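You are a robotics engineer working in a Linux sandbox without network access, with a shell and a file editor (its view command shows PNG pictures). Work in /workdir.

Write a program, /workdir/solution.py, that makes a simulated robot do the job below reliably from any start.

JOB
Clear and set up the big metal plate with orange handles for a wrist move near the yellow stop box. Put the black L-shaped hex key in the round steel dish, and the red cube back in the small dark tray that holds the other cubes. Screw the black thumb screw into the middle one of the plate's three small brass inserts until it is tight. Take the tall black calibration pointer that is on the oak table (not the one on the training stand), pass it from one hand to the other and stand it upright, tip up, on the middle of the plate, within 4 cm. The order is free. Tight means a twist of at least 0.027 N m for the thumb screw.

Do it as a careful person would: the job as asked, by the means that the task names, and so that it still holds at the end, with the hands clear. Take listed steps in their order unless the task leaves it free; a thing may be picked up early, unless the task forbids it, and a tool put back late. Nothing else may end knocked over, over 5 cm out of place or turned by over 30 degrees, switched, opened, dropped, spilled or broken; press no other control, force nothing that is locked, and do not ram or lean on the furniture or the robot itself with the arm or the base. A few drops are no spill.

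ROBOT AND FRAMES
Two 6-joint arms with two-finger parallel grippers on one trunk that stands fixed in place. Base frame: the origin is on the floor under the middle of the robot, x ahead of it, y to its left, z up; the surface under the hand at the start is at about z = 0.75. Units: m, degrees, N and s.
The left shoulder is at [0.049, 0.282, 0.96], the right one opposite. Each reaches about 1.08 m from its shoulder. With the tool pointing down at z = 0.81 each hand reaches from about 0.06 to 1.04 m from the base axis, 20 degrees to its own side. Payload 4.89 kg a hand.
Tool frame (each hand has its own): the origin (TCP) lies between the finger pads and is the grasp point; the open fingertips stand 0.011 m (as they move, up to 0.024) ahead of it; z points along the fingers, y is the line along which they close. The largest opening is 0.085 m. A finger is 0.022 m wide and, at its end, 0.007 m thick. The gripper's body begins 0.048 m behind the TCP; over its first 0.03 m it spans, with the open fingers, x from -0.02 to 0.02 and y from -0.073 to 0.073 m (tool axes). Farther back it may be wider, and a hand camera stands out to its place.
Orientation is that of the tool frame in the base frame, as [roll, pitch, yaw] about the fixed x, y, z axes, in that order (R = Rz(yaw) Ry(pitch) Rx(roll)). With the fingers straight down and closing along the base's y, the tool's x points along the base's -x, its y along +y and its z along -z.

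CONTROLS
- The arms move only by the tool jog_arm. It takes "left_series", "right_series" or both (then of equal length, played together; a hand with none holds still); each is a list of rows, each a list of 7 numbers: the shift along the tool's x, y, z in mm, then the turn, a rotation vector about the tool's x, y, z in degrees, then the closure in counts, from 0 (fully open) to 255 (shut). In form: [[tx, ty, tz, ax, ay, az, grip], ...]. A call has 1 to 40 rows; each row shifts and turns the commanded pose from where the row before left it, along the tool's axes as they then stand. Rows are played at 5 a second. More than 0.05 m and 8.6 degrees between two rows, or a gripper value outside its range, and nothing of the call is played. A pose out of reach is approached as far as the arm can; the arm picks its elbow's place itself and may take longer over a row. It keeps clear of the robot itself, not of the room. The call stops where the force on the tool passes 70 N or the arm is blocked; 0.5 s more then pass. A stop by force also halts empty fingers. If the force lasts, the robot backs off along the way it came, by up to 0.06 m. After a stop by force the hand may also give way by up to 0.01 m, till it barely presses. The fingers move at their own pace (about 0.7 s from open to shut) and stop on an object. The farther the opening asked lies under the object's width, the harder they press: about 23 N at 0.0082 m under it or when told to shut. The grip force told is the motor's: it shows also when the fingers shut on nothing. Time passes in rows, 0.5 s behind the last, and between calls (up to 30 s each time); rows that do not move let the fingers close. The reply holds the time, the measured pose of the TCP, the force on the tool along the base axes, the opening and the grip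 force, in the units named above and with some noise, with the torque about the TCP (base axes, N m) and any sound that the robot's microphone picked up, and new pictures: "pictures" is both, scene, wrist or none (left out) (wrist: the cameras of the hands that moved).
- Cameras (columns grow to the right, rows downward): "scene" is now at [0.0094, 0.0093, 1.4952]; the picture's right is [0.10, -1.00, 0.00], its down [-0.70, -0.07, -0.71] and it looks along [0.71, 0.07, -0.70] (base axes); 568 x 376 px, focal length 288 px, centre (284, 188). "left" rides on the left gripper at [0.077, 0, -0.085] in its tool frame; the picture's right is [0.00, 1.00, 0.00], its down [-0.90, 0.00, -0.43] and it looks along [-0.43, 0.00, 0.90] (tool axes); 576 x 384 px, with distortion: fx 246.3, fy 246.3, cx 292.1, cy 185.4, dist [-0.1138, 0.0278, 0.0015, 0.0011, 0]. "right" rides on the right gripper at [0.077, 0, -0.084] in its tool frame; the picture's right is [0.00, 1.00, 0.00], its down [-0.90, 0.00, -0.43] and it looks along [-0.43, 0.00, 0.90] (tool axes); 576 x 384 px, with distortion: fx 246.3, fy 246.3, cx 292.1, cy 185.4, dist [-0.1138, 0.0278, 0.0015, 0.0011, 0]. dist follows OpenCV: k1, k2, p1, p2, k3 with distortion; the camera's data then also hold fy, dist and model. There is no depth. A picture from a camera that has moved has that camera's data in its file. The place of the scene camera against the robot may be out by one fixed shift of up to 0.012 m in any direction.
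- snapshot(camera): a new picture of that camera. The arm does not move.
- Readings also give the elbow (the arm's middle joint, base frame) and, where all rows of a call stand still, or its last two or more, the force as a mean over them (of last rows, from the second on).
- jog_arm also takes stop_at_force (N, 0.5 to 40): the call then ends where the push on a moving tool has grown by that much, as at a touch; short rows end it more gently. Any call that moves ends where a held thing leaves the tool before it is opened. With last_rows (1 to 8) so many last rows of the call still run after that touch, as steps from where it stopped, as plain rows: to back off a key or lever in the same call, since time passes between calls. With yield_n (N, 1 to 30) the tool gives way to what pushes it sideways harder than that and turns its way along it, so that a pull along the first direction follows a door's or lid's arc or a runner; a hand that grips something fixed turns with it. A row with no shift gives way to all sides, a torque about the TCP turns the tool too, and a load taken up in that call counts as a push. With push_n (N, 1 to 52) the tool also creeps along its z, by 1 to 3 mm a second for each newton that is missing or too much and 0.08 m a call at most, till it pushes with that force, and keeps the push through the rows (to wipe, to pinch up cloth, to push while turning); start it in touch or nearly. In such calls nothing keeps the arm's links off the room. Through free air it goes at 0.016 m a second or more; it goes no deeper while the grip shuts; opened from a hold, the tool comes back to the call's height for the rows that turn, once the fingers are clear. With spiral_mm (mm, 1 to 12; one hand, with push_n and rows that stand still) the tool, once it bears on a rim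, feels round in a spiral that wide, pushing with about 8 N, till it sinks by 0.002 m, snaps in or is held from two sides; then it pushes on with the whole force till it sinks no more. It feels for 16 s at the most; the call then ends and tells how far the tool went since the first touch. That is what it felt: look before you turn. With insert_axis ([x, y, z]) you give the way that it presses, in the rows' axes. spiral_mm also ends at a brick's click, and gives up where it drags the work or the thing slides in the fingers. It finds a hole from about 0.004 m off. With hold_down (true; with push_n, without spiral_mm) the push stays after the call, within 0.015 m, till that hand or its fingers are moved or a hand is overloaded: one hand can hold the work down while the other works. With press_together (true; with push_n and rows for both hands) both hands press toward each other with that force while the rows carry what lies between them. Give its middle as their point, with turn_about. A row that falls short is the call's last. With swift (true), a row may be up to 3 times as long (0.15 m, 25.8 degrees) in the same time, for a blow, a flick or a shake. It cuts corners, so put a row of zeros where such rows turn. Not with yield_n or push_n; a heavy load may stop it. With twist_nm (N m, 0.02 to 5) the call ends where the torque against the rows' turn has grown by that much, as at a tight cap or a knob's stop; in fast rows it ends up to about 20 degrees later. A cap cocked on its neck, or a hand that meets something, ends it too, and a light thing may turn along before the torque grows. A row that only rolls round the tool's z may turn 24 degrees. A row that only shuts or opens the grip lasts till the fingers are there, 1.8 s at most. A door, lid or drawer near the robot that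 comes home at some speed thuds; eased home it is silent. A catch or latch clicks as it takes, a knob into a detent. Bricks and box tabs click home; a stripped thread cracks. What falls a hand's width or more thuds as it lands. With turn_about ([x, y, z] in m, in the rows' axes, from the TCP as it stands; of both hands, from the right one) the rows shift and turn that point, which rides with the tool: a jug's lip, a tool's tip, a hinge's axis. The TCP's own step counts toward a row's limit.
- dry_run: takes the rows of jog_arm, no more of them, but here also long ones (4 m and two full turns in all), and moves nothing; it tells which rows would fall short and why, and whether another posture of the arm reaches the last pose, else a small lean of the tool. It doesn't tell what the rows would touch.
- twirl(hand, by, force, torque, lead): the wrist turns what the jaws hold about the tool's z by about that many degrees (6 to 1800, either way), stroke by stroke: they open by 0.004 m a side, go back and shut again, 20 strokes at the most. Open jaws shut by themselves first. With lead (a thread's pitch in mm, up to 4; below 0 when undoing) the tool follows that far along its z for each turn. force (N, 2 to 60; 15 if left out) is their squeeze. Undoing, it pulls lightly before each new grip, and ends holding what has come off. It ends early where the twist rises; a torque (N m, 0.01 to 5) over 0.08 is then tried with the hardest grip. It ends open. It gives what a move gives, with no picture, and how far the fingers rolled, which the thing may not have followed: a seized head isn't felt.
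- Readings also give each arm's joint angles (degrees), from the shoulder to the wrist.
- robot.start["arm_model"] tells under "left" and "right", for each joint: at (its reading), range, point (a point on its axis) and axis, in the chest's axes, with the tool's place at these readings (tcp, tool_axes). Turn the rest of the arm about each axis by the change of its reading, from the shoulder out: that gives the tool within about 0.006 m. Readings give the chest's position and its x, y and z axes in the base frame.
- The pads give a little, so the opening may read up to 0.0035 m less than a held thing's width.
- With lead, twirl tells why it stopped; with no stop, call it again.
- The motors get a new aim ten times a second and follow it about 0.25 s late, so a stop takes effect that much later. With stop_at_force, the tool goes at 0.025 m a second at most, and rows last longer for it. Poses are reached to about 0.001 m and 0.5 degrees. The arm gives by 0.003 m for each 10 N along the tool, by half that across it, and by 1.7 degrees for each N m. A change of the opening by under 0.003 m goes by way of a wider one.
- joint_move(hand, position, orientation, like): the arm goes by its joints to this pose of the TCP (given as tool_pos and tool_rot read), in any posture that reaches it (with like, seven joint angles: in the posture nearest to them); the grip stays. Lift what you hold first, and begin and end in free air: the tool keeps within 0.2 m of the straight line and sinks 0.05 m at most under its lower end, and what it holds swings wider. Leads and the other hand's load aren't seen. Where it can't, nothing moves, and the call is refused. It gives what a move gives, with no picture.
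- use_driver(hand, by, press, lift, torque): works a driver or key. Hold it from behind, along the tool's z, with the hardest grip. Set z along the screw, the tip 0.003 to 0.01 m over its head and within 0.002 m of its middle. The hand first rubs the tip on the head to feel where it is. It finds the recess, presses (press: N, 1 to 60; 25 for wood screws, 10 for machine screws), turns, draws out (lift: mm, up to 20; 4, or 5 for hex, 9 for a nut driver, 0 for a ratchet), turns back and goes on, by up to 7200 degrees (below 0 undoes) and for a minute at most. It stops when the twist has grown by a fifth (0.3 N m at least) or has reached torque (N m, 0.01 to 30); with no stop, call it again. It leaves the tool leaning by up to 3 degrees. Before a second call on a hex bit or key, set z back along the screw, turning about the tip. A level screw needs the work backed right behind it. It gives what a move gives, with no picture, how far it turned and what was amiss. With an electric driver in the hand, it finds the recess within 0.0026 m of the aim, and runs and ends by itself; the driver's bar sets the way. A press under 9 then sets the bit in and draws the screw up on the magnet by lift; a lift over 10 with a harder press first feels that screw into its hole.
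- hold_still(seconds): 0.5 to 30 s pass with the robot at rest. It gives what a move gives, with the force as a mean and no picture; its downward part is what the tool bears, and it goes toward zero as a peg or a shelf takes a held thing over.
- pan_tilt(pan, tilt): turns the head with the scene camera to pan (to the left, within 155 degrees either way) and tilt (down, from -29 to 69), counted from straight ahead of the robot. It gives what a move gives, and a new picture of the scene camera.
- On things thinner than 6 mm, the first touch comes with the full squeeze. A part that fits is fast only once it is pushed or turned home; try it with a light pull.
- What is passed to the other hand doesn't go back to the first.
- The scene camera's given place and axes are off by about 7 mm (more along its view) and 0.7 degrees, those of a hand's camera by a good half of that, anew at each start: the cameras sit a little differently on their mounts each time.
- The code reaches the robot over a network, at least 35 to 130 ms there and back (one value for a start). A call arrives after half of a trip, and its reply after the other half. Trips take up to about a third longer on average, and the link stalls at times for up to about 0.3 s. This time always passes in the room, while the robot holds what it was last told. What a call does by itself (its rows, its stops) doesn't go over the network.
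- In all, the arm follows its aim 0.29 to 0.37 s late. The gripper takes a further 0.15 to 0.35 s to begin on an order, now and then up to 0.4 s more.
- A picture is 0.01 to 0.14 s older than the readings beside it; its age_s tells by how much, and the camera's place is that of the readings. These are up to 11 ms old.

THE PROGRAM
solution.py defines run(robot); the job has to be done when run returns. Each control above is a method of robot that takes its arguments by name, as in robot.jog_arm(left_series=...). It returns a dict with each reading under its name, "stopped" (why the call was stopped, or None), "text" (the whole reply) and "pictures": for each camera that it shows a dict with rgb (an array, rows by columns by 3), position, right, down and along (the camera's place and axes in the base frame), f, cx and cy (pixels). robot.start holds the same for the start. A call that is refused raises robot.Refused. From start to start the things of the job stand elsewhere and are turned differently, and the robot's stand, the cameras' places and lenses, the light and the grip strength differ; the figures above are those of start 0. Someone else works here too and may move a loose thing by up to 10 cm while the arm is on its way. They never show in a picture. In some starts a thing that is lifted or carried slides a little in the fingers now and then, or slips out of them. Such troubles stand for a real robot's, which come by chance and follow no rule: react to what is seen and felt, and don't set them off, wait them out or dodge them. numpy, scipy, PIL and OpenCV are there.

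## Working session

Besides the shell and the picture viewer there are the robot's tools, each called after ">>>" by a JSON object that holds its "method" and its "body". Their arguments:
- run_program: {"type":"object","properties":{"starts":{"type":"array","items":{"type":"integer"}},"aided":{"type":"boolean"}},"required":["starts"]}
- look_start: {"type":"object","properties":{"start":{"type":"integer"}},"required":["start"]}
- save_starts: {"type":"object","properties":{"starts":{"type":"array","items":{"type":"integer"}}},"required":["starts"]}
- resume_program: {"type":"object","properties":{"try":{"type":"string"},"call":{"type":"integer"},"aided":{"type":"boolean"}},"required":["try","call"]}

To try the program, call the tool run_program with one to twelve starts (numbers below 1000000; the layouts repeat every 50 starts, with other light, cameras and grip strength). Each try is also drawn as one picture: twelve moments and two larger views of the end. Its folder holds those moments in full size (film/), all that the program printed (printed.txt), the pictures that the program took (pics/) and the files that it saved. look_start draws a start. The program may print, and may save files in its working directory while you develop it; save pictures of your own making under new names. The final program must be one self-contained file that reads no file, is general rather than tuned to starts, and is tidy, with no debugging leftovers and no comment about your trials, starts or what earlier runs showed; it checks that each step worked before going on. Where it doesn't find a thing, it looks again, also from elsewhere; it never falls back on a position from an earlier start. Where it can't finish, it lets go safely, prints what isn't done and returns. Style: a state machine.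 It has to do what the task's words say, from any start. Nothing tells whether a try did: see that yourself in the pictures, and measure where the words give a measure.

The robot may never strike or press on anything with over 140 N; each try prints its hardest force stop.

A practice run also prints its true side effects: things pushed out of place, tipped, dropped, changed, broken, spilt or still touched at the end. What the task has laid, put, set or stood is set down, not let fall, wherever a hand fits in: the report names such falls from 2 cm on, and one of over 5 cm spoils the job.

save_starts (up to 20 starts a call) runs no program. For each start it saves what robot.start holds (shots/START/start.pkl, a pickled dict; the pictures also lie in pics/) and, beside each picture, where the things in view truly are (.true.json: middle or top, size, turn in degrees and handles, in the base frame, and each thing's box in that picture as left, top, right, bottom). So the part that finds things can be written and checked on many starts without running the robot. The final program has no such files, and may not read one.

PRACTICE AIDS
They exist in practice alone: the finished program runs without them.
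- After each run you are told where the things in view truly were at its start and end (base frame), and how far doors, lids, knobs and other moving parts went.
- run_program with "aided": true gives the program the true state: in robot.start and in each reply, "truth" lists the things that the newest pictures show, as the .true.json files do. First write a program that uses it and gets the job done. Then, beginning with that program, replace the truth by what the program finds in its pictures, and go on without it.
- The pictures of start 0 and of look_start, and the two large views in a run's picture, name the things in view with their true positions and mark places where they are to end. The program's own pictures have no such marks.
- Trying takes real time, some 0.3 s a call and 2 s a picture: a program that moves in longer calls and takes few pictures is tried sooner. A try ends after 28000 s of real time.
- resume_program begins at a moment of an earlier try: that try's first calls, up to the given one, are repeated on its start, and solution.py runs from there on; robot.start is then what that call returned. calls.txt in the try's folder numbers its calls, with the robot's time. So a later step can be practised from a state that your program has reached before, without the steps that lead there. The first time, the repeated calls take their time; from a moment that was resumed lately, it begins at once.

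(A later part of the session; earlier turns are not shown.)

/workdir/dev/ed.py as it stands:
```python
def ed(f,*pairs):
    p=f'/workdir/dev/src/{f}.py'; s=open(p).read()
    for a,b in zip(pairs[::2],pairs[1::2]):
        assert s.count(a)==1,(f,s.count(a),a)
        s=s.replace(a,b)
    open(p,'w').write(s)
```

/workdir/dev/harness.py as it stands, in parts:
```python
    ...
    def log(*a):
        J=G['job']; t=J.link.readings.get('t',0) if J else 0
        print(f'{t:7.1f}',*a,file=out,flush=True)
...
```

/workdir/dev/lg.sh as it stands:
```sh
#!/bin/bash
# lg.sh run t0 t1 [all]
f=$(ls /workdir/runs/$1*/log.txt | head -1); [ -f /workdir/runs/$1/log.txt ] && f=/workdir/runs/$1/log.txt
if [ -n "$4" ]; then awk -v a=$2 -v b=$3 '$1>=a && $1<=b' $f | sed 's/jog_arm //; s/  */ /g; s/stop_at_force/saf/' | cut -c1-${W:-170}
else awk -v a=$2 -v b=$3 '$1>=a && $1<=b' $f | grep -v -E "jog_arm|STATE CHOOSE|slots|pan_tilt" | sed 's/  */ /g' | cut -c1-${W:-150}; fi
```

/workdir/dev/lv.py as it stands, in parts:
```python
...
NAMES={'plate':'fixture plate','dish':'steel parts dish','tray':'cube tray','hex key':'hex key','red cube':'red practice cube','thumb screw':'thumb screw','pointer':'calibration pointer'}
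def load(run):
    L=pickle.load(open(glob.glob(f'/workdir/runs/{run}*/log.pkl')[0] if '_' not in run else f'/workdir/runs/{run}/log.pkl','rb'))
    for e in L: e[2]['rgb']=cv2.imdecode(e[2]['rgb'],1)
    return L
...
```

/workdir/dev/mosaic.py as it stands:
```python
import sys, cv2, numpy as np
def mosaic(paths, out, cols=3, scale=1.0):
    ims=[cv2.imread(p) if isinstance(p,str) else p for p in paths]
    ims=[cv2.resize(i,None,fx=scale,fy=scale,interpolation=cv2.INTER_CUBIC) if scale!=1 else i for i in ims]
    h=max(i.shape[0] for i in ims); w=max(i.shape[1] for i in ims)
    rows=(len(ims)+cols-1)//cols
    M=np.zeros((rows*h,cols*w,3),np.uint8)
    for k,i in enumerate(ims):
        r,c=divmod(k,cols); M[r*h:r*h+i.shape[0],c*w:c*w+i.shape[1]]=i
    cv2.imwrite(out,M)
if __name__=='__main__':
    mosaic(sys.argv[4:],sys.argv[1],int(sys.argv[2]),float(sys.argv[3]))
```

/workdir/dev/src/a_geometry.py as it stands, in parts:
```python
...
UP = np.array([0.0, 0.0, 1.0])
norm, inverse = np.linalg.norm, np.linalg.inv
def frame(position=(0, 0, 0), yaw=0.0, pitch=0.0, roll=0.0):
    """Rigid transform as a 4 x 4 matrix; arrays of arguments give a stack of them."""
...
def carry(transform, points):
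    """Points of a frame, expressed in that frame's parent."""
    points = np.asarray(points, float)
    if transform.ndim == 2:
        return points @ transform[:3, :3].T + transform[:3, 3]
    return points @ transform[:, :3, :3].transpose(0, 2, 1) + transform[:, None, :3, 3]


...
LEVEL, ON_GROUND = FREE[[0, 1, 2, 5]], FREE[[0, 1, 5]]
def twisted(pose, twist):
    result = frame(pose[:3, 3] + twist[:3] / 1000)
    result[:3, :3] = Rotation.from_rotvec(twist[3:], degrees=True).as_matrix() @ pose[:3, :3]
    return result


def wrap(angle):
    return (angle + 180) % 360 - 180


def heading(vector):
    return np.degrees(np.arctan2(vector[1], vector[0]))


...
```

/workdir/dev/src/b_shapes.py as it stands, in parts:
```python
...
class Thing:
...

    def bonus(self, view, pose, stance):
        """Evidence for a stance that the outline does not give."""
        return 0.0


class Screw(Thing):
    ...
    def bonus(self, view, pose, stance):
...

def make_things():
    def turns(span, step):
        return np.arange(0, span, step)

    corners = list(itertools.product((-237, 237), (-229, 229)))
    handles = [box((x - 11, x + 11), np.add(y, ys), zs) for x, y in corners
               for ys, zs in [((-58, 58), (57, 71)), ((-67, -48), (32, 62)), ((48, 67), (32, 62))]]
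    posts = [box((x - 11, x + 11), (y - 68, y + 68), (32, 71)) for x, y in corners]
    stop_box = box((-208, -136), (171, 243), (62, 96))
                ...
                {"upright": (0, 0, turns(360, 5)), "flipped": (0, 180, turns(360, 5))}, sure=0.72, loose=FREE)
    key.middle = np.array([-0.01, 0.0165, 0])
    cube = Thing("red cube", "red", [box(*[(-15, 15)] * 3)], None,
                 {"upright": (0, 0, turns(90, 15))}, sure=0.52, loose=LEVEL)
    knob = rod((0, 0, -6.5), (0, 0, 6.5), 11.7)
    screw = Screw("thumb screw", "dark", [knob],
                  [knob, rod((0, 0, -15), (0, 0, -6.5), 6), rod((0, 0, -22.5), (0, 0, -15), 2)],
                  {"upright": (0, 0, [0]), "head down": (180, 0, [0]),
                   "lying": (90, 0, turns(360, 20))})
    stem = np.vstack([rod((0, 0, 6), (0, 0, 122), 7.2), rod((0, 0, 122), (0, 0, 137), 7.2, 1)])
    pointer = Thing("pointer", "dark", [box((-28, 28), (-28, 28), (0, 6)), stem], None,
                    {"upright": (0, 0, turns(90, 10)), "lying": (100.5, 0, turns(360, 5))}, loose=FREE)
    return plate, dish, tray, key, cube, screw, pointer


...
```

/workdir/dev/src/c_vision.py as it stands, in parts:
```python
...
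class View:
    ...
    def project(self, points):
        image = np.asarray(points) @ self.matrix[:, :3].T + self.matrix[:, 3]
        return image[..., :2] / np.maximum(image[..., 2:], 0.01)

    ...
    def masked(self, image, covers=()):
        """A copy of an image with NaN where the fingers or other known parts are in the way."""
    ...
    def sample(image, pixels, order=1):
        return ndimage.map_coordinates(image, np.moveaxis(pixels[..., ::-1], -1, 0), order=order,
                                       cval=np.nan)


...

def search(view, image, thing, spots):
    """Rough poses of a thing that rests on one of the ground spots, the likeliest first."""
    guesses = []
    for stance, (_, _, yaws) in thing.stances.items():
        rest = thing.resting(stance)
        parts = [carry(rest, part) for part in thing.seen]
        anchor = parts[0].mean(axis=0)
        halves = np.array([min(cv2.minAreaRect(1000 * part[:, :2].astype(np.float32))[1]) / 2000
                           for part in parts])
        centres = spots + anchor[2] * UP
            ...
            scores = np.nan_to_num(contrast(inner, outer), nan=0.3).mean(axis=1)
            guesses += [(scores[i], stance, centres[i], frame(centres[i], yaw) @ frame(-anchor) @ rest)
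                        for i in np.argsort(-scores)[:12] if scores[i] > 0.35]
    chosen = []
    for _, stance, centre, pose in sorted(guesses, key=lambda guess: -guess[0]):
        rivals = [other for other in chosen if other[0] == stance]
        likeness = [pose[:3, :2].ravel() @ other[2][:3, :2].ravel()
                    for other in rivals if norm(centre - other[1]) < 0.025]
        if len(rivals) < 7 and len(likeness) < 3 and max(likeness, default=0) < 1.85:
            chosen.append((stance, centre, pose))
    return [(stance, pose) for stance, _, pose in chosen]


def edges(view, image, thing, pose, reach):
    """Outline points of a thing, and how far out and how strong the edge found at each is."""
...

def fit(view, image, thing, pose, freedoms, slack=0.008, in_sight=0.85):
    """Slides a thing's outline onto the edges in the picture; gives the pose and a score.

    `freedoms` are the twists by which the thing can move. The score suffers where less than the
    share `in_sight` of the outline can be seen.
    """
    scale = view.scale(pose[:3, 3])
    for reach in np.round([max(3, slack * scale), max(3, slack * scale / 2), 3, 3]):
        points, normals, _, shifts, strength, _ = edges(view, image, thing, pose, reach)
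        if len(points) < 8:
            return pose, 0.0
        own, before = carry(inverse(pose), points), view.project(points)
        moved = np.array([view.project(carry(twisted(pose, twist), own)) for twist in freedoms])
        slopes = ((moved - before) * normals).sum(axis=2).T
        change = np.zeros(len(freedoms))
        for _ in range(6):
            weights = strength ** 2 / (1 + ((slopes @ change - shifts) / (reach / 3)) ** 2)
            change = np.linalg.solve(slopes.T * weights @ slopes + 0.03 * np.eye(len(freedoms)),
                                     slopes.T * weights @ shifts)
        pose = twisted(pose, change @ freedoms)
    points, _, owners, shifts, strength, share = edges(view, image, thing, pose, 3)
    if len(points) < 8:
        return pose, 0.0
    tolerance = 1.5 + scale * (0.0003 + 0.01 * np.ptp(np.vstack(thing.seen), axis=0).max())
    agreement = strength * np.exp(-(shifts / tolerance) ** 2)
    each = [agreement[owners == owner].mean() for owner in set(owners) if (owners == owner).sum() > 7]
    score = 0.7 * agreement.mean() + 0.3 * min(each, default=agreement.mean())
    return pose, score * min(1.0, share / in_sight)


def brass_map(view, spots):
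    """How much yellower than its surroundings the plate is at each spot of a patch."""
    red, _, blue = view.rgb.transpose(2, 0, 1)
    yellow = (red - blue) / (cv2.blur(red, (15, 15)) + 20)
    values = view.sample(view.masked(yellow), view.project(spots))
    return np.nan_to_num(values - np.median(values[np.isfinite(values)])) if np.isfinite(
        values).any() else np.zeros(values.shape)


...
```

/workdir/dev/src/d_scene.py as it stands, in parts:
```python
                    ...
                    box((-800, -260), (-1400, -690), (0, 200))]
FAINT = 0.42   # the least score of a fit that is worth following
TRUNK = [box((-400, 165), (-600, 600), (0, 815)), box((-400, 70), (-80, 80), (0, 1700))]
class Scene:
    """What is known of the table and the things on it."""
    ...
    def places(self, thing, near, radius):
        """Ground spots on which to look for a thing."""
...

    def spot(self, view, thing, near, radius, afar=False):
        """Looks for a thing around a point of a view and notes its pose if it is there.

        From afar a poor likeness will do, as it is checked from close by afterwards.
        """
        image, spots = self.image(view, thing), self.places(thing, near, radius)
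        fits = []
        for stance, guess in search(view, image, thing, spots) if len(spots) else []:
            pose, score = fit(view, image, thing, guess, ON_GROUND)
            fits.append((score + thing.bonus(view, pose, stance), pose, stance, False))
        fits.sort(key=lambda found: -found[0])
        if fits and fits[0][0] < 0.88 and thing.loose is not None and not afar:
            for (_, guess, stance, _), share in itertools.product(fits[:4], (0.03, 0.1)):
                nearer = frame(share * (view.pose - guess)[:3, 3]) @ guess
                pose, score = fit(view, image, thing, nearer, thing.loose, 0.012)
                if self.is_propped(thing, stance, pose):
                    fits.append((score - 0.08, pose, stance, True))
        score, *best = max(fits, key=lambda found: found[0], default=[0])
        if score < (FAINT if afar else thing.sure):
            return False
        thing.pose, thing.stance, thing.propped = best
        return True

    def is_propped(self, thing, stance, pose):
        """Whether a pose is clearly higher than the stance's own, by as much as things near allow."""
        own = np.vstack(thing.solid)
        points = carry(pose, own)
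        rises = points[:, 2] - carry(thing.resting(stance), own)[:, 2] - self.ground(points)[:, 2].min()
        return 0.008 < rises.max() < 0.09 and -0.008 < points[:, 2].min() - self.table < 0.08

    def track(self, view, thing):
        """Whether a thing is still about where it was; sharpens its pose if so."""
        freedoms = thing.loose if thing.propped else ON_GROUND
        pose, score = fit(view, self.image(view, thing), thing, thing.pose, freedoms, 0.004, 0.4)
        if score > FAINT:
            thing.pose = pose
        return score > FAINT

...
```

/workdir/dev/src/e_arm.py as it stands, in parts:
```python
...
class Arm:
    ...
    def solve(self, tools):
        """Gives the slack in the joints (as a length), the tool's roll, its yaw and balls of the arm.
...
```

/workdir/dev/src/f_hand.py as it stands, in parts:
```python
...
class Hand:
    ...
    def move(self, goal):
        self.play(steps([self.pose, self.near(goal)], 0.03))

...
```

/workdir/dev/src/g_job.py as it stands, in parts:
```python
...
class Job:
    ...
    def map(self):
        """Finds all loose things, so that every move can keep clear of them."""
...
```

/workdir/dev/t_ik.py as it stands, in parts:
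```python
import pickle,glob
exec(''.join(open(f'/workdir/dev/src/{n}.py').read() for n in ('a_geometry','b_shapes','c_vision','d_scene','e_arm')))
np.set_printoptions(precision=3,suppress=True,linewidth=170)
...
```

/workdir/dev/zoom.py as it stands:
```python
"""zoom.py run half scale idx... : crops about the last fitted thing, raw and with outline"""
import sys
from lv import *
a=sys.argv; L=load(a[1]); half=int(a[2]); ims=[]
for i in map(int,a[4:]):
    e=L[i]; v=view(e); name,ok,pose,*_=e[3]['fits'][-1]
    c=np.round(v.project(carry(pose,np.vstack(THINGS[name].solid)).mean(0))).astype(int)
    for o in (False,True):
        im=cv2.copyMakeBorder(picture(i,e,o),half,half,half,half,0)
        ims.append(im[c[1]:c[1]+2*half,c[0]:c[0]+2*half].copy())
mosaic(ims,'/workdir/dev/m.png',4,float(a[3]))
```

```bash
cd /workdir; grep -E "STATE|SETBACK|screw|lower" runs/013_start8/log.txt | grep -E "screw" | grep -v "RECOVER\|STATE FIND" | sed -n 1,70p | cut -c1-200
```

```text
   74.8   spot thumb screw OK 0.98 at [0.394  0.1161 0.7645] yaw -1 upright err [-6.  -3.9  0.5] cpu 1.0
   97.6   spot thumb screw OK 1.00 at [0.4004 0.1206 0.7645] yaw 1 upright err [0.4 0.6 0.5] cpu 0.1
  448.4   spot thumb screw OK 0.99 at [0.4002 0.1197 0.7645] yaw 1 upright err [ 0.2 -0.3  0.5] cpu 0.1
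  448.4 STATE PICK thumb screw
  454.4   track thumb screw OK 0.98 at [0.4    0.12   0.7645] yaw 1 upright err [-0.  -0.   0.5] cpu 0.0
  458.1   track thumb screw OK 0.97 at [0.4002 0.1199 0.7645] yaw 5 upright err [ 0.2 -0.1  0.5] cpu 0.0
  462.5   track thumb screw OK 0.93 at [0.4009 0.1194 0.7645] yaw 6 upright err [ 0.9 -0.6  0.5] cpu 0.0
  471.2 STATE SEAT thumb screw
  477.9 SETBACK seat the thumb screw slipped out of the left hand
  480.8   spot thumb screw OK 0.94 at [0.5867 0.0551 0.7645] yaw -9 upright err [-5.3  3.1  5.5] cpu 0.1
  483.5   spot thumb screw OK 0.95 at [0.5854 0.0556 0.7645] yaw -4 upright err [-6.6  3.6  5.5] cpu 0.1
  483.5 STATE PICK thumb screw
  487.6   track thumb screw OK 0.93 at [0.5832 0.0549 0.7645] yaw -1 upright err [-8.8  2.9  5.5] cpu 0.0
  491.2   track thumb screw OK 0.77 at [0.5829 0.0553 0.7645] yaw 6 upright err [-9.1  3.3  5.5] cpu 0.0
  495.6   track thumb screw OK 0.57 at [0.5825 0.0548 0.7645] yaw 16 upright err [-9.5  2.8  5.5] cpu 0.0
  506.5 SETBACK pick the thumb screw slipped out of the left hand
  511.0   spot thumb screw OK 0.95 at [0.5881 0.0586 0.7645] yaw -2 upright err [-6.9  3.6  5.5] cpu 0.1
  511.0 STATE PICK thumb screw
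  514.9   track thumb screw OK 0.79 at [0.5838 0.0592 0.7645] yaw 7 upright err [-11.2   4.2   5.5] cpu 0.0
  518.5   track thumb screw OK 0.68 at [0.5835 0.0586 0.7645] yaw 5 upright err [-11.5   3.6   5.5] cpu 0.0
  522.8   track thumb screw OK 0.67 at [0.5823 0.0587 0.7645] yaw 14 upright err [-12.7   3.7   5.5] cpu 0.0
  531.7 SETBACK pick the left hand missed the thumb screw
  536.6   spot thumb screw OK 0.98 at [0.5928 0.054  0.7617] yaw -221 lying err [ 0.8 -1.  -0.3] cpu 0.1
  536.6 STATE PICK thumb screw
  536.6 SETBACK pick no room to take the thumb screw
  540.1   spot thumb screw OK 0.99 at [0.5928 0.0544 0.7617] yaw -221 lying err [ 0.8 -0.6 -0.3] cpu 0.1
  540.1 STATE PICK thumb screw
  540.1 SETBACK pick no room to take the thumb screw
  543.9   spot thumb screw OK 0.98 at [0.5927 0.0544 0.7617] yaw -222 lying err [ 0.7 -0.6 -0.3] cpu 0.1
  543.9 STATE PICK thumb screw
  543.9 SETBACK pick no room to take the thumb screw
  547.9   spot thumb screw OK 0.95 at [0.5927 0.0545 0.7617] yaw -221 lying err [ 0.7 -0.5 -0.3] cpu 0.1
  547.9 STATE PICK thumb screw
  547.9 SETBACK pick no room to take the thumb screw
  551.4   spot thumb screw OK 0.97 at [0.5926 0.0549 0.7617] yaw -219 lying err [ 0.6 -0.1 -0.3] cpu 0.1
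  551.4 STATE PICK thumb screw
  551.4 SETBACK pick no room to take the thumb screw
  554.6   spot thumb screw OK 0.77 at [0.5814 0.0584 0.7617] yaw 2 lying err [-10.6   3.4  -0.3] cpu 0.1
  554.6 STATE PICK thumb screw
  562.1   track thumb screw OK 0.86 at [0.58   0.0564 0.7617] yaw 19 lying err [-12.    1.4  -0.3] cpu 0.0
  566.9   track thumb screw OK 0.72 at [0.5824 0.0541 0.7617] yaw 37 lying err [-9.6 -0.9 -0.3] cpu 0.0
  569.6 SETBACK pick the fingers met something on the way to the thumb screw
  575.6   spot thumb screw OK 0.94 at [0.5925 0.054  0.7617] yaw -221 lying err [ 0.5 -1.  -0.3] cpu 0.1
  575.6 STATE PICK thumb screw
  575.6 SETBACK pick no room to take the thumb screw
  579.6   spot thumb screw OK 0.98 at [0.5927 0.0539 0.7617] yaw -221 lying err [ 0.7 -1.1 -0.3] cpu 0.1
  579.6 STATE CHOOSE thumb screw
```

```bash
cd /workdir; dev/lg.sh 013_start9 326 368 all | cut -c1-200; dev/lg.sh 013_start8 470 556 all | grep -E "pic#|SOUND|STOP|SETB" | cut -c1-200
```

```text
 326.1 r 16 [ 0.3519 -0.056 0.8518 50.7644 -55.3002] w 0.0407 F [-0.1, 0.8, -0.4] 
 327.1 r 1 [ 0.352 -0.056 0.8519 50.7644 -55.3002] w 0.0407 F [-0.2, -0.1, 0.4] pic#49 
 327.1 track pointer OK 0.81 at [ 0.2939 -0.126 0.8184] yaw -250 upright err [-1.1 -1. 0.4] cpu 0.0
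 328.7 r 4 [ 0.3167 -0.0987 0.815 50.2469 -55.4004] w 0.0407 F [0.1, 0.3, -0.6] 
 329.8 r 2 [ 0.3174 -0.098 0.8155 50.1646 -55.4002] w 0.0407 F [0.2, -0.9, -0.2] 
 330.8 r 1 [ 0.3174 -0.098 0.8155 50.1646 -55.4002] w 0.0407 F [-0.4, 0.4, 0.4] pic#50 
 330.8 track pointer OK 0.72 at [ 0.2933 -0.1261 0.8184] yaw -250 upright err [-1.7 -1.1 0.4] cpu 0.0
 334.2 r 13 {'saf': 3} [ 0.2936 -0.1261 0.7895 49.6648 -55.5002] w 0.0407 F [0.4, 0.9, 0.2] 
 335.1 r 1 [ 0.2936 -0.126 0.7895 49.6648 -55.5002] w 0.0407 F [-0.2, 0.7, 0.5] pic#51 
 335.1 track pointer OK 0.55 at [ 0.2933 -0.1257 0.8184] yaw -250 upright err [-1.7 -0.7 0.4] cpu 0.0
 336.3 r 2 [ 0.2936 -0.126 0.7895 49.6648 -55.5002] w 0.0407 F [0.9, 0.2, 0.4] 
 337.7 r 1 [ 0.2936 -0.126 0.7895 49.6648 -55.5002] w 0.0177 F [0.3, 0.5, 0.2] 
 339.1 r 1 [ 0.2935 -0.126 0.7895 49.7648 -55.5002] w 0.0141 F [-0.3, 0.1, 0.5] 
 340.4 r 1 [ 0.2936 -0.126 0.7895 49.7648 -55.5002] w 0.0141 F [0.4, 0.3, -0.2] 
 342.0 r 4 [ 0.2934 -0.1254 0.8049 49.7648 -55.5002] w 0.0141 F [-0.1, -0.1, -0.6] 
 343.3 r 3 [ 0.2935 -0.1253 0.8455 49.6644 -55.3002] w 0.0141 F [0.3, 0.3, -0.8] 
 343.3 STATE HAND_OVER pointer
 348.5 r 21 [ 0.4004 -0.081 0.868 -70.2346 -55.8002] w 0.0138 F [-6.3, -0.2, 31.8] 
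 349.5 r 1 [ 0.4007 -0.081 0.868 -70.1346 -55.8002] w 0.0138 F [-4.8, -0.6, 31.4] pic#52 
 349.5 inspect pointer 0.17 held_at [-0. 0. 0.0396] axis [ 0.0018 -0.0049 1. ] at [ 0.4008 -0.0812 0.8969] yaw -10 upright err [ 0.8 -3.2 78.9]
 353.6 l 16 [ 0.3664 0.0065 1.0232 -69.7659 42.1002] w 0.0407 F [0.1, -0.5, 0.2] 
 355.1 l 4 [ 0.3832 -0.037 0.9706 -69.7659 42.1002] w 0.0407 F [-0.9, 0.2, 0.0] 
 356.3 l 2 [ 0.3838 -0.0362 0.9716 -69.7659 42.1002] w 0.0407 F [-0.3, -0.8, 0.0] 
 360.2 l 16 {'saf': 4} [ 0.4011 -0.0806 0.9195 -69.6659 42.1002] w 0.0407 F [-0.3, 0.0, 0.2] 
 361.6 l 1 [ 0.4007 -0.0805 0.9197 -69.7659 42.1002] w 0.0179 F [0.4, -0.8, 0.2] 
 363.0 l 1 [ 0.4007 -0.0803 0.9195 -69.6989 42.1004] w 0.0134 F [0.6, -0.3, 0.2] 
 364.5 l 1 [ 0.4014 -0.0802 0.9197 -69.6989 42.1004] w 0.0 F [0.6, -0.3, 0.6] 
 366.1 l 1 [ 0.401 -0.0802 0.9199 -69.6318 42.1007] w 0.04 F [0.3, 0.3, -0.3] 
 366.1 SETBACK hand_over the left hand missed the pointer
 366.1 STATE RECOVER pointer
 368.0 l 6 [ 0.3683 0.0081 1.0228 -69.6989 42.1004] w 0.04 F [0.6, 1.0, -0.1] 
 368.0 STATE HAND_OVER pointer
 473.8 l 12 [ 0.6246 0.0441 0.8678 -38.9028 -0.8 ] w 0.0004 F [-0.1, -0.3, 0.0] STOP stopped in row 10 (left hand): the held thing left the tool; the commanded pose is no
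 477.9 SETBACK seat the thumb screw slipped out of the left hand
 480.8 l 1 [ 0.6608 0.0194 0.9854 -33.6002 -0.1 ] w 0.0849 F [-0.3, 0.2, 0.1] pic#62 
 483.5 l 1 [ 0.6228 0.0295 0.9524 -34.7003 -0.2 ] w 0.0849 F [0.8, 0.1, 0.5] pic#63 
 487.6 l 1 [ 0.5833 0.0561 0.8989 -4.3 -0.1 ] w 0.0414 F [-0.5, 1.2, 0.4] pic#64 
 491.2 l 1 [ 0.583 0.0546 0.8337 -0.8 -0.2 ] w 0.0414 F [0.1, -0.2, 1.2] pic#65 
 495.6 l 1 [ 0.5837 0.0549 0.7886 6. -0. ] w 0.0414 F [0.9, 0.1, 0.7] pic#66 
 502.4 l 4 [0.5826 0.0544 0.8026 5.9998 0.1 ] w 0.0 F [0.0, 0.2, 0.5] STOP stopped in row 4 (left hand): the held thing left the tool; the commanded pose is now the measu
 506.5 SETBACK pick the thumb screw slipped out of the left hand
 511.0 l 1 [ 0.6266 0.0624 0.9523 9.7 -0. ] w 0.0848 F [0.5, 0.0, 0.2] pic#67 
 514.9 l 1 [ 0.5569 0.0599 0.8963 -2.1 15.1 ] w 0.0414 F [0.6, -0.4, -1.1] pic#68 
 518.5 l 1 [ 0.5691 0.0572 0.8338 6.5259 15. ] w 0.0414 F [0.3, 0.4, -0.5] pic#69 
 522.8 l 1 [ 0.581 0.0575 0.7904 5.5257 14.9 ] w 0.0414 F [0.1, -0.7, 0.5] pic#70 
 531.7 SETBACK pick the left hand missed the thumb screw
 536.6 l 1 [ 0.6258 0.067 0.9536 10.4 -0. ] w 0.0852 F [-0.9, -0.3, -0.6] pic#71 
 536.6 SETBACK pick no room to take the thumb screw
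 540.1 l 1 [ 0.6315 0.0282 0.9522 -34.3 -0. ] w 0.0852 F [1.2, -0.1, 0.4] pic#72 
 540.1 SETBACK pick no room to take the thumb screw
 543.9 l 1 [ 0.602 0.0092 0.9517 -79.4 0.1 ] w 0.0852 F [0.2, 0.5, 0.6] pic#73 
 543.9 SETBACK pick no room to take the thumb screw
 547.9 l 1 [ 0.5688 0.0167 0.9519 -124.3997 0.2 ] w 0.0852 F [0.4, -0.3, 0.0] pic#74 
 547.9 SETBACK pick no room to take the thumb screw
 551.4 l 1 [ 0.5501 0.0455 0.9516 -169.4993 0.2 ] w 0.0852 F [0.1, -0.2, -0.6] pic#75 
 551.4 SETBACK pick no room to take the thumb screw
 554.6 l 1 [ 0.6015 0.0559 0.9635 -169.5259 15. ] w 0.0852 F [0.4, 0.1, -0.1] pic#76 
```

```bash
cd /workdir/dev; python3 lv.py 013_start9 2 1.2 51 52 53 55; cp m.png m1.png; python3 zoom.py 013_start8 70 2.5 63 64 66 71 75 76
```

```text
(no output)
```

View /workdir/dev/m1.png

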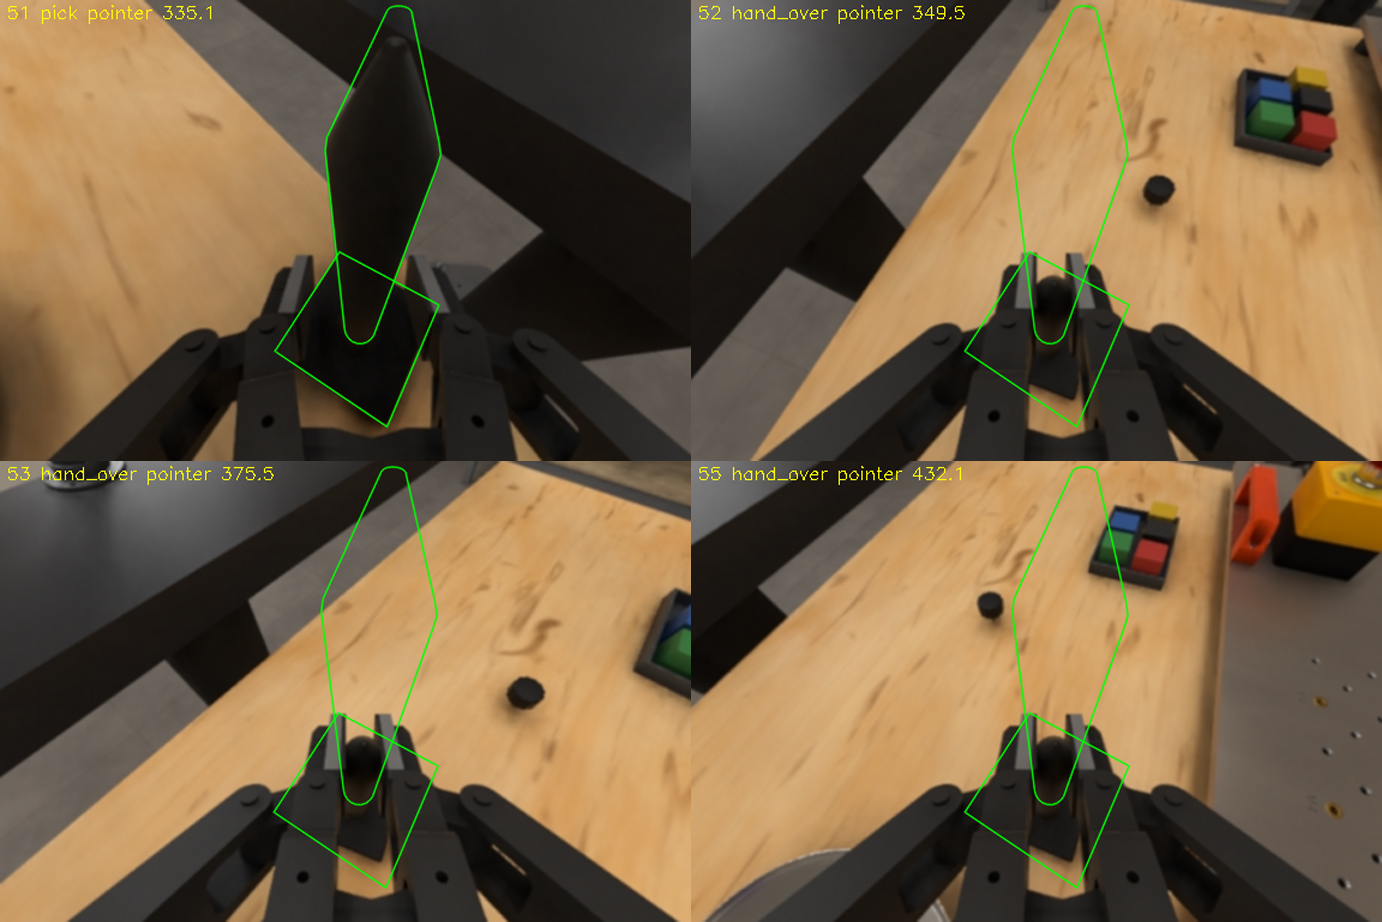

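View /workdir/dev/m.png

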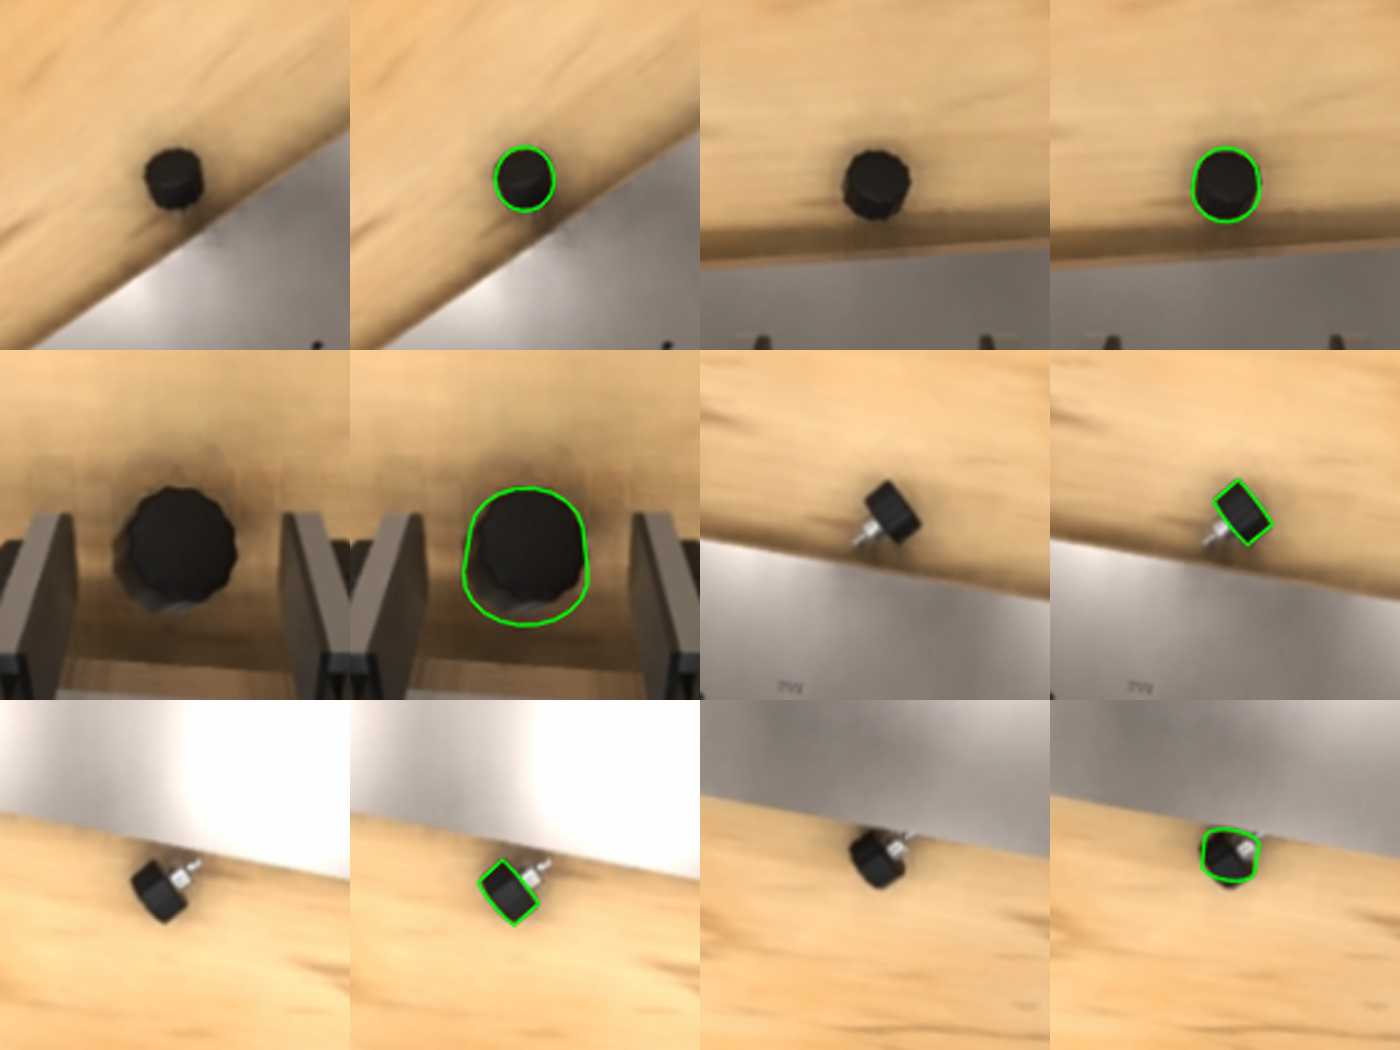

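```bash
cd /workdir/dev; cp -r src src_013; python3 - <<'E'
from ed import ed
ed('c_vision',
'''def search(view, image, thing, spots):
    """Rough poses of a thing that rests on one of the ground spots, the likeliest first."""''',
'''def search(view, image, thing, spots, variety):
    """Rough poses of a thing that rests on one of the ground spots, the likeliest first.

    Up to `variety` differently turned ones are given for one place and stance.
    """''',
'''if len(rivals) < 7 and len(likeness) < 3 and max''','''if len(rivals) < variety + 4 and len(likeness) < variety and max''')
s=open('src/c_vision.py').read()
a=s.index('def fit('); b=s.index('def brass_map')
s=s[:a]+'''def fit(sights, thing, pose, freedoms, slack=0.008, in_sight=0.85):
    """Slides a thing's outline onto the edges in some (view, image) pairs; gives pose and score.

    `freedoms` are the twists by which the thing can move. The score suffers where less than the
    share `in_sight` of the outline can be seen.
    """
    scale = sights[0][0].scale(pose[:3, 3])
    for reach in np.round([max(3, slack * scale), max(3, slack * scale / 2), 3, 3]):
        rows = []
        for view, image in sights:
            points, normals, _, shifts, strength, _ = edges(view, image, thing, pose, reach)
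            own, before = carry(inverse(pose), points), view.project(points)
            moved = np.array([view.project(carry(twisted(pose, twist), own)) for twist in freedoms])
            rows.append((((moved - before) * normals).sum(axis=2).T, shifts, strength))
        slopes, shifts, strength = map(np.concatenate, zip(*rows))
        change = np.zeros(len(freedoms))
        for _ in range(6):
            weights = strength ** 2 / (1 + ((slopes @ change - shifts) / (reach / 3)) ** 2)
            change = np.linalg.solve(slopes.T * weights @ slopes + 0.03 * np.eye(len(freedoms)),
                                     slopes.T * weights @ shifts)
        pose = twisted(pose, change @ freedoms)
    return pose, np.mean([match(*sight, thing, pose, in_sight) for sight in sights])


def match(view, image, thing, pose, in_sight):
    """How well the outline of a thing, and that of its worst part, lie on edges: from 0 to 1."""
    points, _, owners, shifts, strength, share = edges(view, image, thing, pose, 3)
    if len(points) < 8:
        return 0.0
    size = np.ptp(np.vstack(thing.seen), axis=0).max()
    tolerance = 1.5 + view.scale(pose[:3, 3]) * (0.0003 + 0.01 * size)
    agreement = strength * np.exp(-(shifts / tolerance) ** 2)
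    each = [agreement[owners == owner].mean() for owner in set(owners) if (owners == owner).sum() > 7]
    score = 0.7 * agreement.mean() + 0.3 * min(each, default=agreement.mean())
    return score * min(1.0, share / in_sight)


'''+s[b:]
open('src/c_vision.py','w').write(s)

s=open('src/d_scene.py').read()
a=s.index('    def spot('); b=s.index('    def is_propped')
s=s[:a]+'''    def spot(self, views, thing, near, radius):
        """Looks for a thing around a point, and notes its likeliest pose; gives the score of that.

        A single view tells little about height, so a thing that seems propped up needs more views.
        """
        sights = [(view, self.image(view, thing)) for view in views]
        spots, fits = self.places(thing, near, radius), []
        for stance, guess in search(*sights[0], thing, spots, 3 * len(views)):
            pose, score = fit(sights, thing, guess, ON_GROUND)
            score += np.mean([thing.bonus(view, pose, stance) for view in views])
            fits.append((score, pose, stance, False))
        fits.sort(key=lambda found: -found[0])
        if fits and fits[0][0] < CLEAR and thing.loose is not None and views[0].scale(near) > 700:
            for (_, guess, stance, _), share in itertools.product(fits[:4], (0.03, 0.1, 0.17)):
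                nearer = frame(share * (views[0].pose - guess)[:3, 3]) @ guess
                pose, score = fit(sights, thing, nearer, thing.loose, 0.012)
                if self.is_propped(thing, stance, pose):
                    fits.append((score - 0.08, pose, stance, True))
        score, *best = max(fits, key=lambda found: found[0], default=[0])
        if score > FAINT:
            thing.pose, thing.stance, thing.propped = best
        return score

'''+s[b:]
open('src/d_scene.py','w').write(s)
ed('d_scene',
'''FAINT = 0.42   # the least score of a fit that is worth following''',
'''FAINT, CLEAR = 0.42, 0.88   # scores of a fit that is just worth following, and of a doubtless one''',
'''        freedoms = thing.loose if thing.propped else ON_GROUND
        pose, score = fit(view, self.image(view, thing), thing, thing.pose, freedoms, 0.004, 0.4)''',
'''        pose, score = fit([(view, self.image(view, thing))], thing, thing.pose, ON_GROUND, 0.004, 0.4)''')
ed('b_shapes',
'''"lying": (90, 0, turns(360, 20))})''','''"lying": (90, 0, turns(360, 20)), "leaning": (58.8, 0, turns(360, 30))})''')
E
cat > sv.py <<'E'
"""sv.py run thing idx,idx.. idx,idx.. : joint fits in logged pictures, all hypotheses"""
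from lv import *
np.set_printoptions(precision=4,suppress=True,linewidth=200)
def scene_of(L,upto):
    S=Scene(); T={t.name:t for t in S.things}
    for e in L[:upto+1]:
        for name,ok,pose,stance,*_ in e[3].get('fits',[]):
            if ok: T[name].pose,T[name].stance=pose,stance
    txt=open(f'/workdir/runs/{RUN}/log.txt').read(); import re
    m=re.search(r'calibrated: plate \[([^\]]*)\] (\S+)',txt); S.plate.pose=frame([float(x) for x in m[1].split()],float(m[2]))
    return S,T
if __name__=='__main__':
    a=sys.argv; RUN=a[1]; L=load(RUN)
    for group in a[3:]:
        idx=list(map(int,group.split(','))); S,T=scene_of(L,idx[0]); t=T[a[2]]
        views=[view(L[i]) for i in idx]; sights=[(v,S.image(v,t)) for v in views]; R=[]; t0=time.time()
        for stance,g in search(*sights[0],t,S.places(t,t.position,.03),9):
            pose,score=fit(sights,t,g,ON_GROUND); b=np.mean([t.bonus(v,pose,stance) for v in views]); R.append((score+b,score,b,stance,pose))
        R.sort(key=lambda r:-r[0]); tr=[x['centre'] for x in L[idx[0]][3].get('truth',[]) if x['name']==NAMES[t.name]]
        print(group,tr,f'{time.time()-t0:.1f}s'); seen=set()
        for r in R:
            k=(r[3],round((heading(r[4][:,1])-90)/20) if r[3] in('lying','leaning') else 0)
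            if k in seen or len(seen)>5: continue
            seen.add(k); print(f'   {r[0]:.3f} {r[1]:.3f} {r[2]:.2f} {r[3]:10s} {wrap(heading(r[4][:,1])-90):.0f}',carry(r[4],[0,0,-.008] if t is S.screw else [0,0,0]))
E
python3 sv.py 013_start8 "thumb screw" 63 63,62 63,62,64 67,68 71,72 72,76 73,74,76
```

```text
63 [[0.592, 0.052, 0.759]] 0.2s
   1.062 0.987 0.08 leaning    156 [0.5925 0.052  0.7592]
   1.032 0.957 0.08 leaning    171 [0.5931 0.0536 0.7592]
   1.032 0.957 0.08 leaning    83 [0.5856 0.0481 0.7592]
   1.014 0.939 0.08 leaning    65 [0.5836 0.0487 0.7592]
   0.999 0.924 0.08 leaning    -121 [0.5898 0.0605 0.7592]
   0.976 0.960 0.02 upright    -2 [0.5853 0.0556 0.7645]
63,62 [[0.592, 0.052, 0.759]] 0.3s
   1.057 0.982 0.08 leaning    156 [0.5924 0.052  0.7592]
   1.011 0.936 0.08 leaning    65 [0.5835 0.0486 0.7592]
   1.009 0.939 0.07 leaning    172 [0.5929 0.0537 0.7592]
   1.008 0.933 0.08 leaning    79 [0.5851 0.0481 0.7592]
   0.970 0.895 0.08 leaning    -119 [0.5896 0.0605 0.7592]
   0.965 0.890 0.08 leaning    -6 [0.5795 0.0553 0.7592]
63,62,64 [[0.592, 0.052, 0.759]] 0.4s
   1.000 0.968 0.03 leaning    157 [0.5927 0.052  0.7592]
   0.991 0.941 0.05 leaning    147 [0.5921 0.0509 0.7592]
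   0.965 0.890 0.08 leaning    84 [0.5857 0.0479 0.7592]
   0.964 0.889 0.08 leaning    -119 [0.5898 0.0604 0.7592]
   0.961 0.886 0.08 leaning    -132 [0.591  0.0596 0.7592]
   0.885 0.810 0.08 leaning    52 [0.5823 0.0494 0.7592]
67,68 [[0.595, 0.055, 0.759]] 0.3s
   0.995 0.983 0.01 leaning    134 [0.5946 0.054  0.7592]
   0.981 0.906 0.08 leaning    -123 [0.5936 0.0644 0.7592]
   0.926 0.914 0.01 leaning    -140 [0.595  0.0632 0.7592]
   0.890 0.815 0.08 leaning    102 [0.5912 0.0524 0.7592]
   0.809 0.734 0.08 leaning    74 [0.5879 0.0524 0.7592]
   0.809 0.856 -0.05 leaning    172 [0.5968 0.0578 0.7592]
71,72 [[0.592, 0.055, 0.762]] 0.4s
   0.985 0.973 0.01 lying      140 [0.5929 0.0544 0.7617]
   0.863 0.978 -0.12 lying      -41 [0.5808 0.0648 0.7617]
   0.652 0.577 0.08 leaning    -147 [0.59   0.065  0.7592]
   0.625 0.550 0.08 leaning    96 [0.5868 0.0532 0.7592]
   0.614 0.557 0.06 leaning    -168 [0.5932 0.0609 0.7592]
   0.590 0.515 0.08 leaning    23 [0.5819 0.0558 0.7592]
72,76 [[0.592, 0.055, 0.762]] 0.3s
   0.889 0.900 -0.01 lying      141 [0.5933 0.0547 0.7617]
   0.850 0.907 -0.06 lying      -42 [0.5809 0.0649 0.7617]
   0.699 0.624 0.08 leaning    15 [0.5818 0.057  0.7592]
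   0.692 0.617 0.08 leaning    67 [0.5864 0.052  0.7592]
   0.691 0.616 0.08 leaning    32 [0.5831 0.0546 0.7592]
   0.666 0.658 0.01 leaning    135 [0.5921 0.0547 0.7592]
73,74,76 [[0.592, 0.055, 0.762]] 0.4s
   0.901 0.914 -0.01 lying      140 [0.5931 0.0546 0.7617]
   0.839 0.919 -0.08 lying      -42 [0.5809 0.065  0.7617]
   0.692 0.617 0.08 leaning    43 [0.5846 0.0532 0.7592]
   0.659 0.584 0.08 leaning    10 [0.5815 0.0575 0.7592]
   0.639 0.564 0.08 leaning    -106 [0.5907 0.0645 0.7592]
   0.618 0.634 -0.02 leaning    132 [0.5925 0.0541 0.7592]
```

```bash
cd /workdir/dev; python3 - <<'E'
from ed import ed
s=open('src/b_shapes.py').read()
a=s.index('    def bonus(self, view, pose, stance):\n        """Evidence'); b=s.index('def make_things')
s=s[:a]+'''    def bonus(self, view, pose):
        """Evidence for a pose that the outline does not give."""
        return 0.0


class Screw(Thing):
    """Only the knob is dark; the steel shank shows as a streak that is unlike both its sides."""

    def bonus(self, view, pose):
        heights, radii = np.array([[-10, -13, -17, -19, -21], [6, 6, 2, 2, 2]])[..., None] / 1000
        sight = (view.pose - pose)[:3, 3]
        across = np.cross(pose[:3, 2], sight)
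        offsets = radii * [-1, 1, -0.6, 0, 0.6] + [-0.003, 0.003, 0, 0, 0]
        pixels = view.project(carry(pose, heights * UP)[:, None] + offsets[..., None] * across / norm(across))
        knob = [carry(pose, self.seen[0])] if sight @ pose[:3, 2] > 0 else []
        shown = np.isfinite(view.sample(view.masked(view.tints["dark"], knob), pixels[:, 2:]))
        colours = np.stack([view.sample(view.rgb[..., i], pixels) for i in range(3)], axis=-1) + 20
        unlike = np.abs(np.log(colours[:, 2:, None] / colours[:, None, :2])).max(axis=3).min(axis=2)
        streak = np.nan_to_num(unlike * shown).max(axis=1)[shown.any(axis=1)]
        return 0.06 * ((streak / 0.3).clip(0, 1) - 0.6).sum()


'''+s[b:]
open('src/b_shapes.py','w').write(s)
ed('d_scene','thing.bonus(view, pose, stance)','thing.bonus(view, pose)')
s=open('sv.py').read().replace('t.bonus(v,pose,stance)','t.bonus(v,pose)'); open('sv.py','w').write(s)
E
python3 sv.py 013_start8 "thumb screw" 63 63,62 67,68 71,72 72,76 76 56; grep -E "spot thumb|SETB" ../runs/013_start6/log.txt | cut -c1-150; grep -B1 "spot thumb" ../runs/013_start6/log.txt | grep -o "pic#.*"
```

```text
63 [[0.592, 0.052, 0.759]] 0.2s
   0.988 0.987 0.00 leaning    156 [0.5925 0.052  0.7592]
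   0.960 0.960 0.00 upright    -2 [0.5853 0.0556 0.7645]
   0.957 0.957 0.00 leaning    171 [0.5931 0.0536 0.7592]
   0.932 0.957 -0.02 leaning    83 [0.5856 0.0481 0.7592]
   0.883 0.924 -0.04 leaning    -121 [0.5898 0.0605 0.7592]
   0.882 0.888 -0.01 leaning    -139 [0.5915 0.0591 0.7592]
63,62 [[0.592, 0.052, 0.759]] 0.3s
   0.966 0.982 -0.02 leaning    156 [0.5924 0.052  0.7592]
   0.911 0.939 -0.03 leaning    172 [0.5929 0.0537 0.7592]
   0.906 0.933 -0.03 leaning    79 [0.5851 0.0481 0.7592]
   0.889 0.936 -0.05 leaning    65 [0.5835 0.0486 0.7592]
   0.888 0.888 0.00 upright    -4 [0.5859 0.0555 0.7645]
   0.861 0.879 -0.02 leaning    -132 [0.5908 0.0597 0.7592]
67,68 [[0.595, 0.055, 0.759]] 0.3s
   0.986 0.983 0.00 leaning    134 [0.5946 0.054  0.7592]
   0.914 0.914 0.00 leaning    -140 [0.595  0.0632 0.7592]
   0.906 0.906 0.00 leaning    -123 [0.5936 0.0644 0.7592]
   0.856 0.856 0.00 leaning    172 [0.5968 0.0578 0.7592]
   0.782 0.815 -0.03 leaning    102 [0.5912 0.0524 0.7592]
   0.709 0.730 -0.02 lying      -164 [0.5983 0.0611 0.7617]
71,72 [[0.592, 0.055, 0.762]] 0.4s
   1.074 0.978 0.10 lying      139 [0.5928 0.0542 0.7617]
   0.862 0.978 -0.12 lying      -41 [0.5808 0.0648 0.7617]
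   0.574 0.577 -0.00 leaning    -147 [0.59   0.065  0.7592]
   0.557 0.546 0.01 leaning    142 [0.595  0.0528 0.7592]
   0.551 0.557 -0.01 leaning    -168 [0.5932 0.0609 0.7592]
   0.514 0.550 -0.04 leaning    96 [0.5868 0.0532 0.7592]
72,76 [[0.592, 0.055, 0.762]] 0.4s
   0.962 0.907 0.05 lying      138 [0.5929 0.0543 0.7617]
   0.802 0.907 -0.11 lying      -42 [0.5809 0.0649 0.7617]
   0.664 0.671 -0.01 leaning    123 [0.5915 0.0538 0.7592]
   0.651 0.658 -0.01 leaning    135 [0.5921 0.0547 0.7592]
   0.638 0.640 -0.00 leaning    107 [0.5902 0.0528 0.7592]
   0.600 0.617 -0.02 leaning    67 [0.5864 0.052  0.7592]
76 [[0.592, 0.055, 0.762]] 0.3s
   0.855 0.839 0.02 lying      136 [0.593  0.0539 0.7617]
   0.846 0.822 0.02 leaning    114 [0.5909 0.0532 0.7592]
   0.774 0.812 -0.04 leaning    134 [0.592  0.0551 0.7592]
   0.762 0.771 -0.01 head down  6 [0.5859 0.0585 0.7645]
   0.743 0.839 -0.10 lying      -44 [0.5814 0.065  0.7617]
   0.726 0.726 0.00 leaning    33 [0.5834 0.0547 0.7592]
56 [] 0.0s
   70.4   spot thumb screw OK 0.85 at [0.4968 0.0237 0.7616] yaw -56 lying err [-3.2  3.7 -2.4] cpu 0.6
   91.3   spot thumb screw OK 0.98 at [0.5    0.0195 0.7644] yaw 3 upright err [ 0.  -0.5  0.4] cpu 0.1
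  318.6   spot thumb screw OK 0.99 at [0.5001 0.0197 0.7644] yaw 4 upright err [ 0.1 -0.3  0.4] cpu 0.1
  342.8 SETBACK seat the thumb screw slipped out of the left hand
  345.6   spot thumb screw OK 0.84 at [ 0.6436 -0.018   0.7644] yaw 2 upright err [-4.4  1.   5.4] cpu 0.1
  348.1   spot thumb screw OK 0.96 at [ 0.6411 -0.0166  0.7644] yaw -0 upright err [-6.9  2.4  5.4] cpu 0.1
  387.7 SETBACK seat the thumb screw slipped out of the left hand
  395.0   spot thumb screw OK 0.96 at [ 0.7915 -0.0964  0.7936] yaw -168 lying err [ 0.5 -0.4 -0.4] cpu 0.1
pic#15 
pic#42 
pic#46 
pic#47 
pic#51 
```

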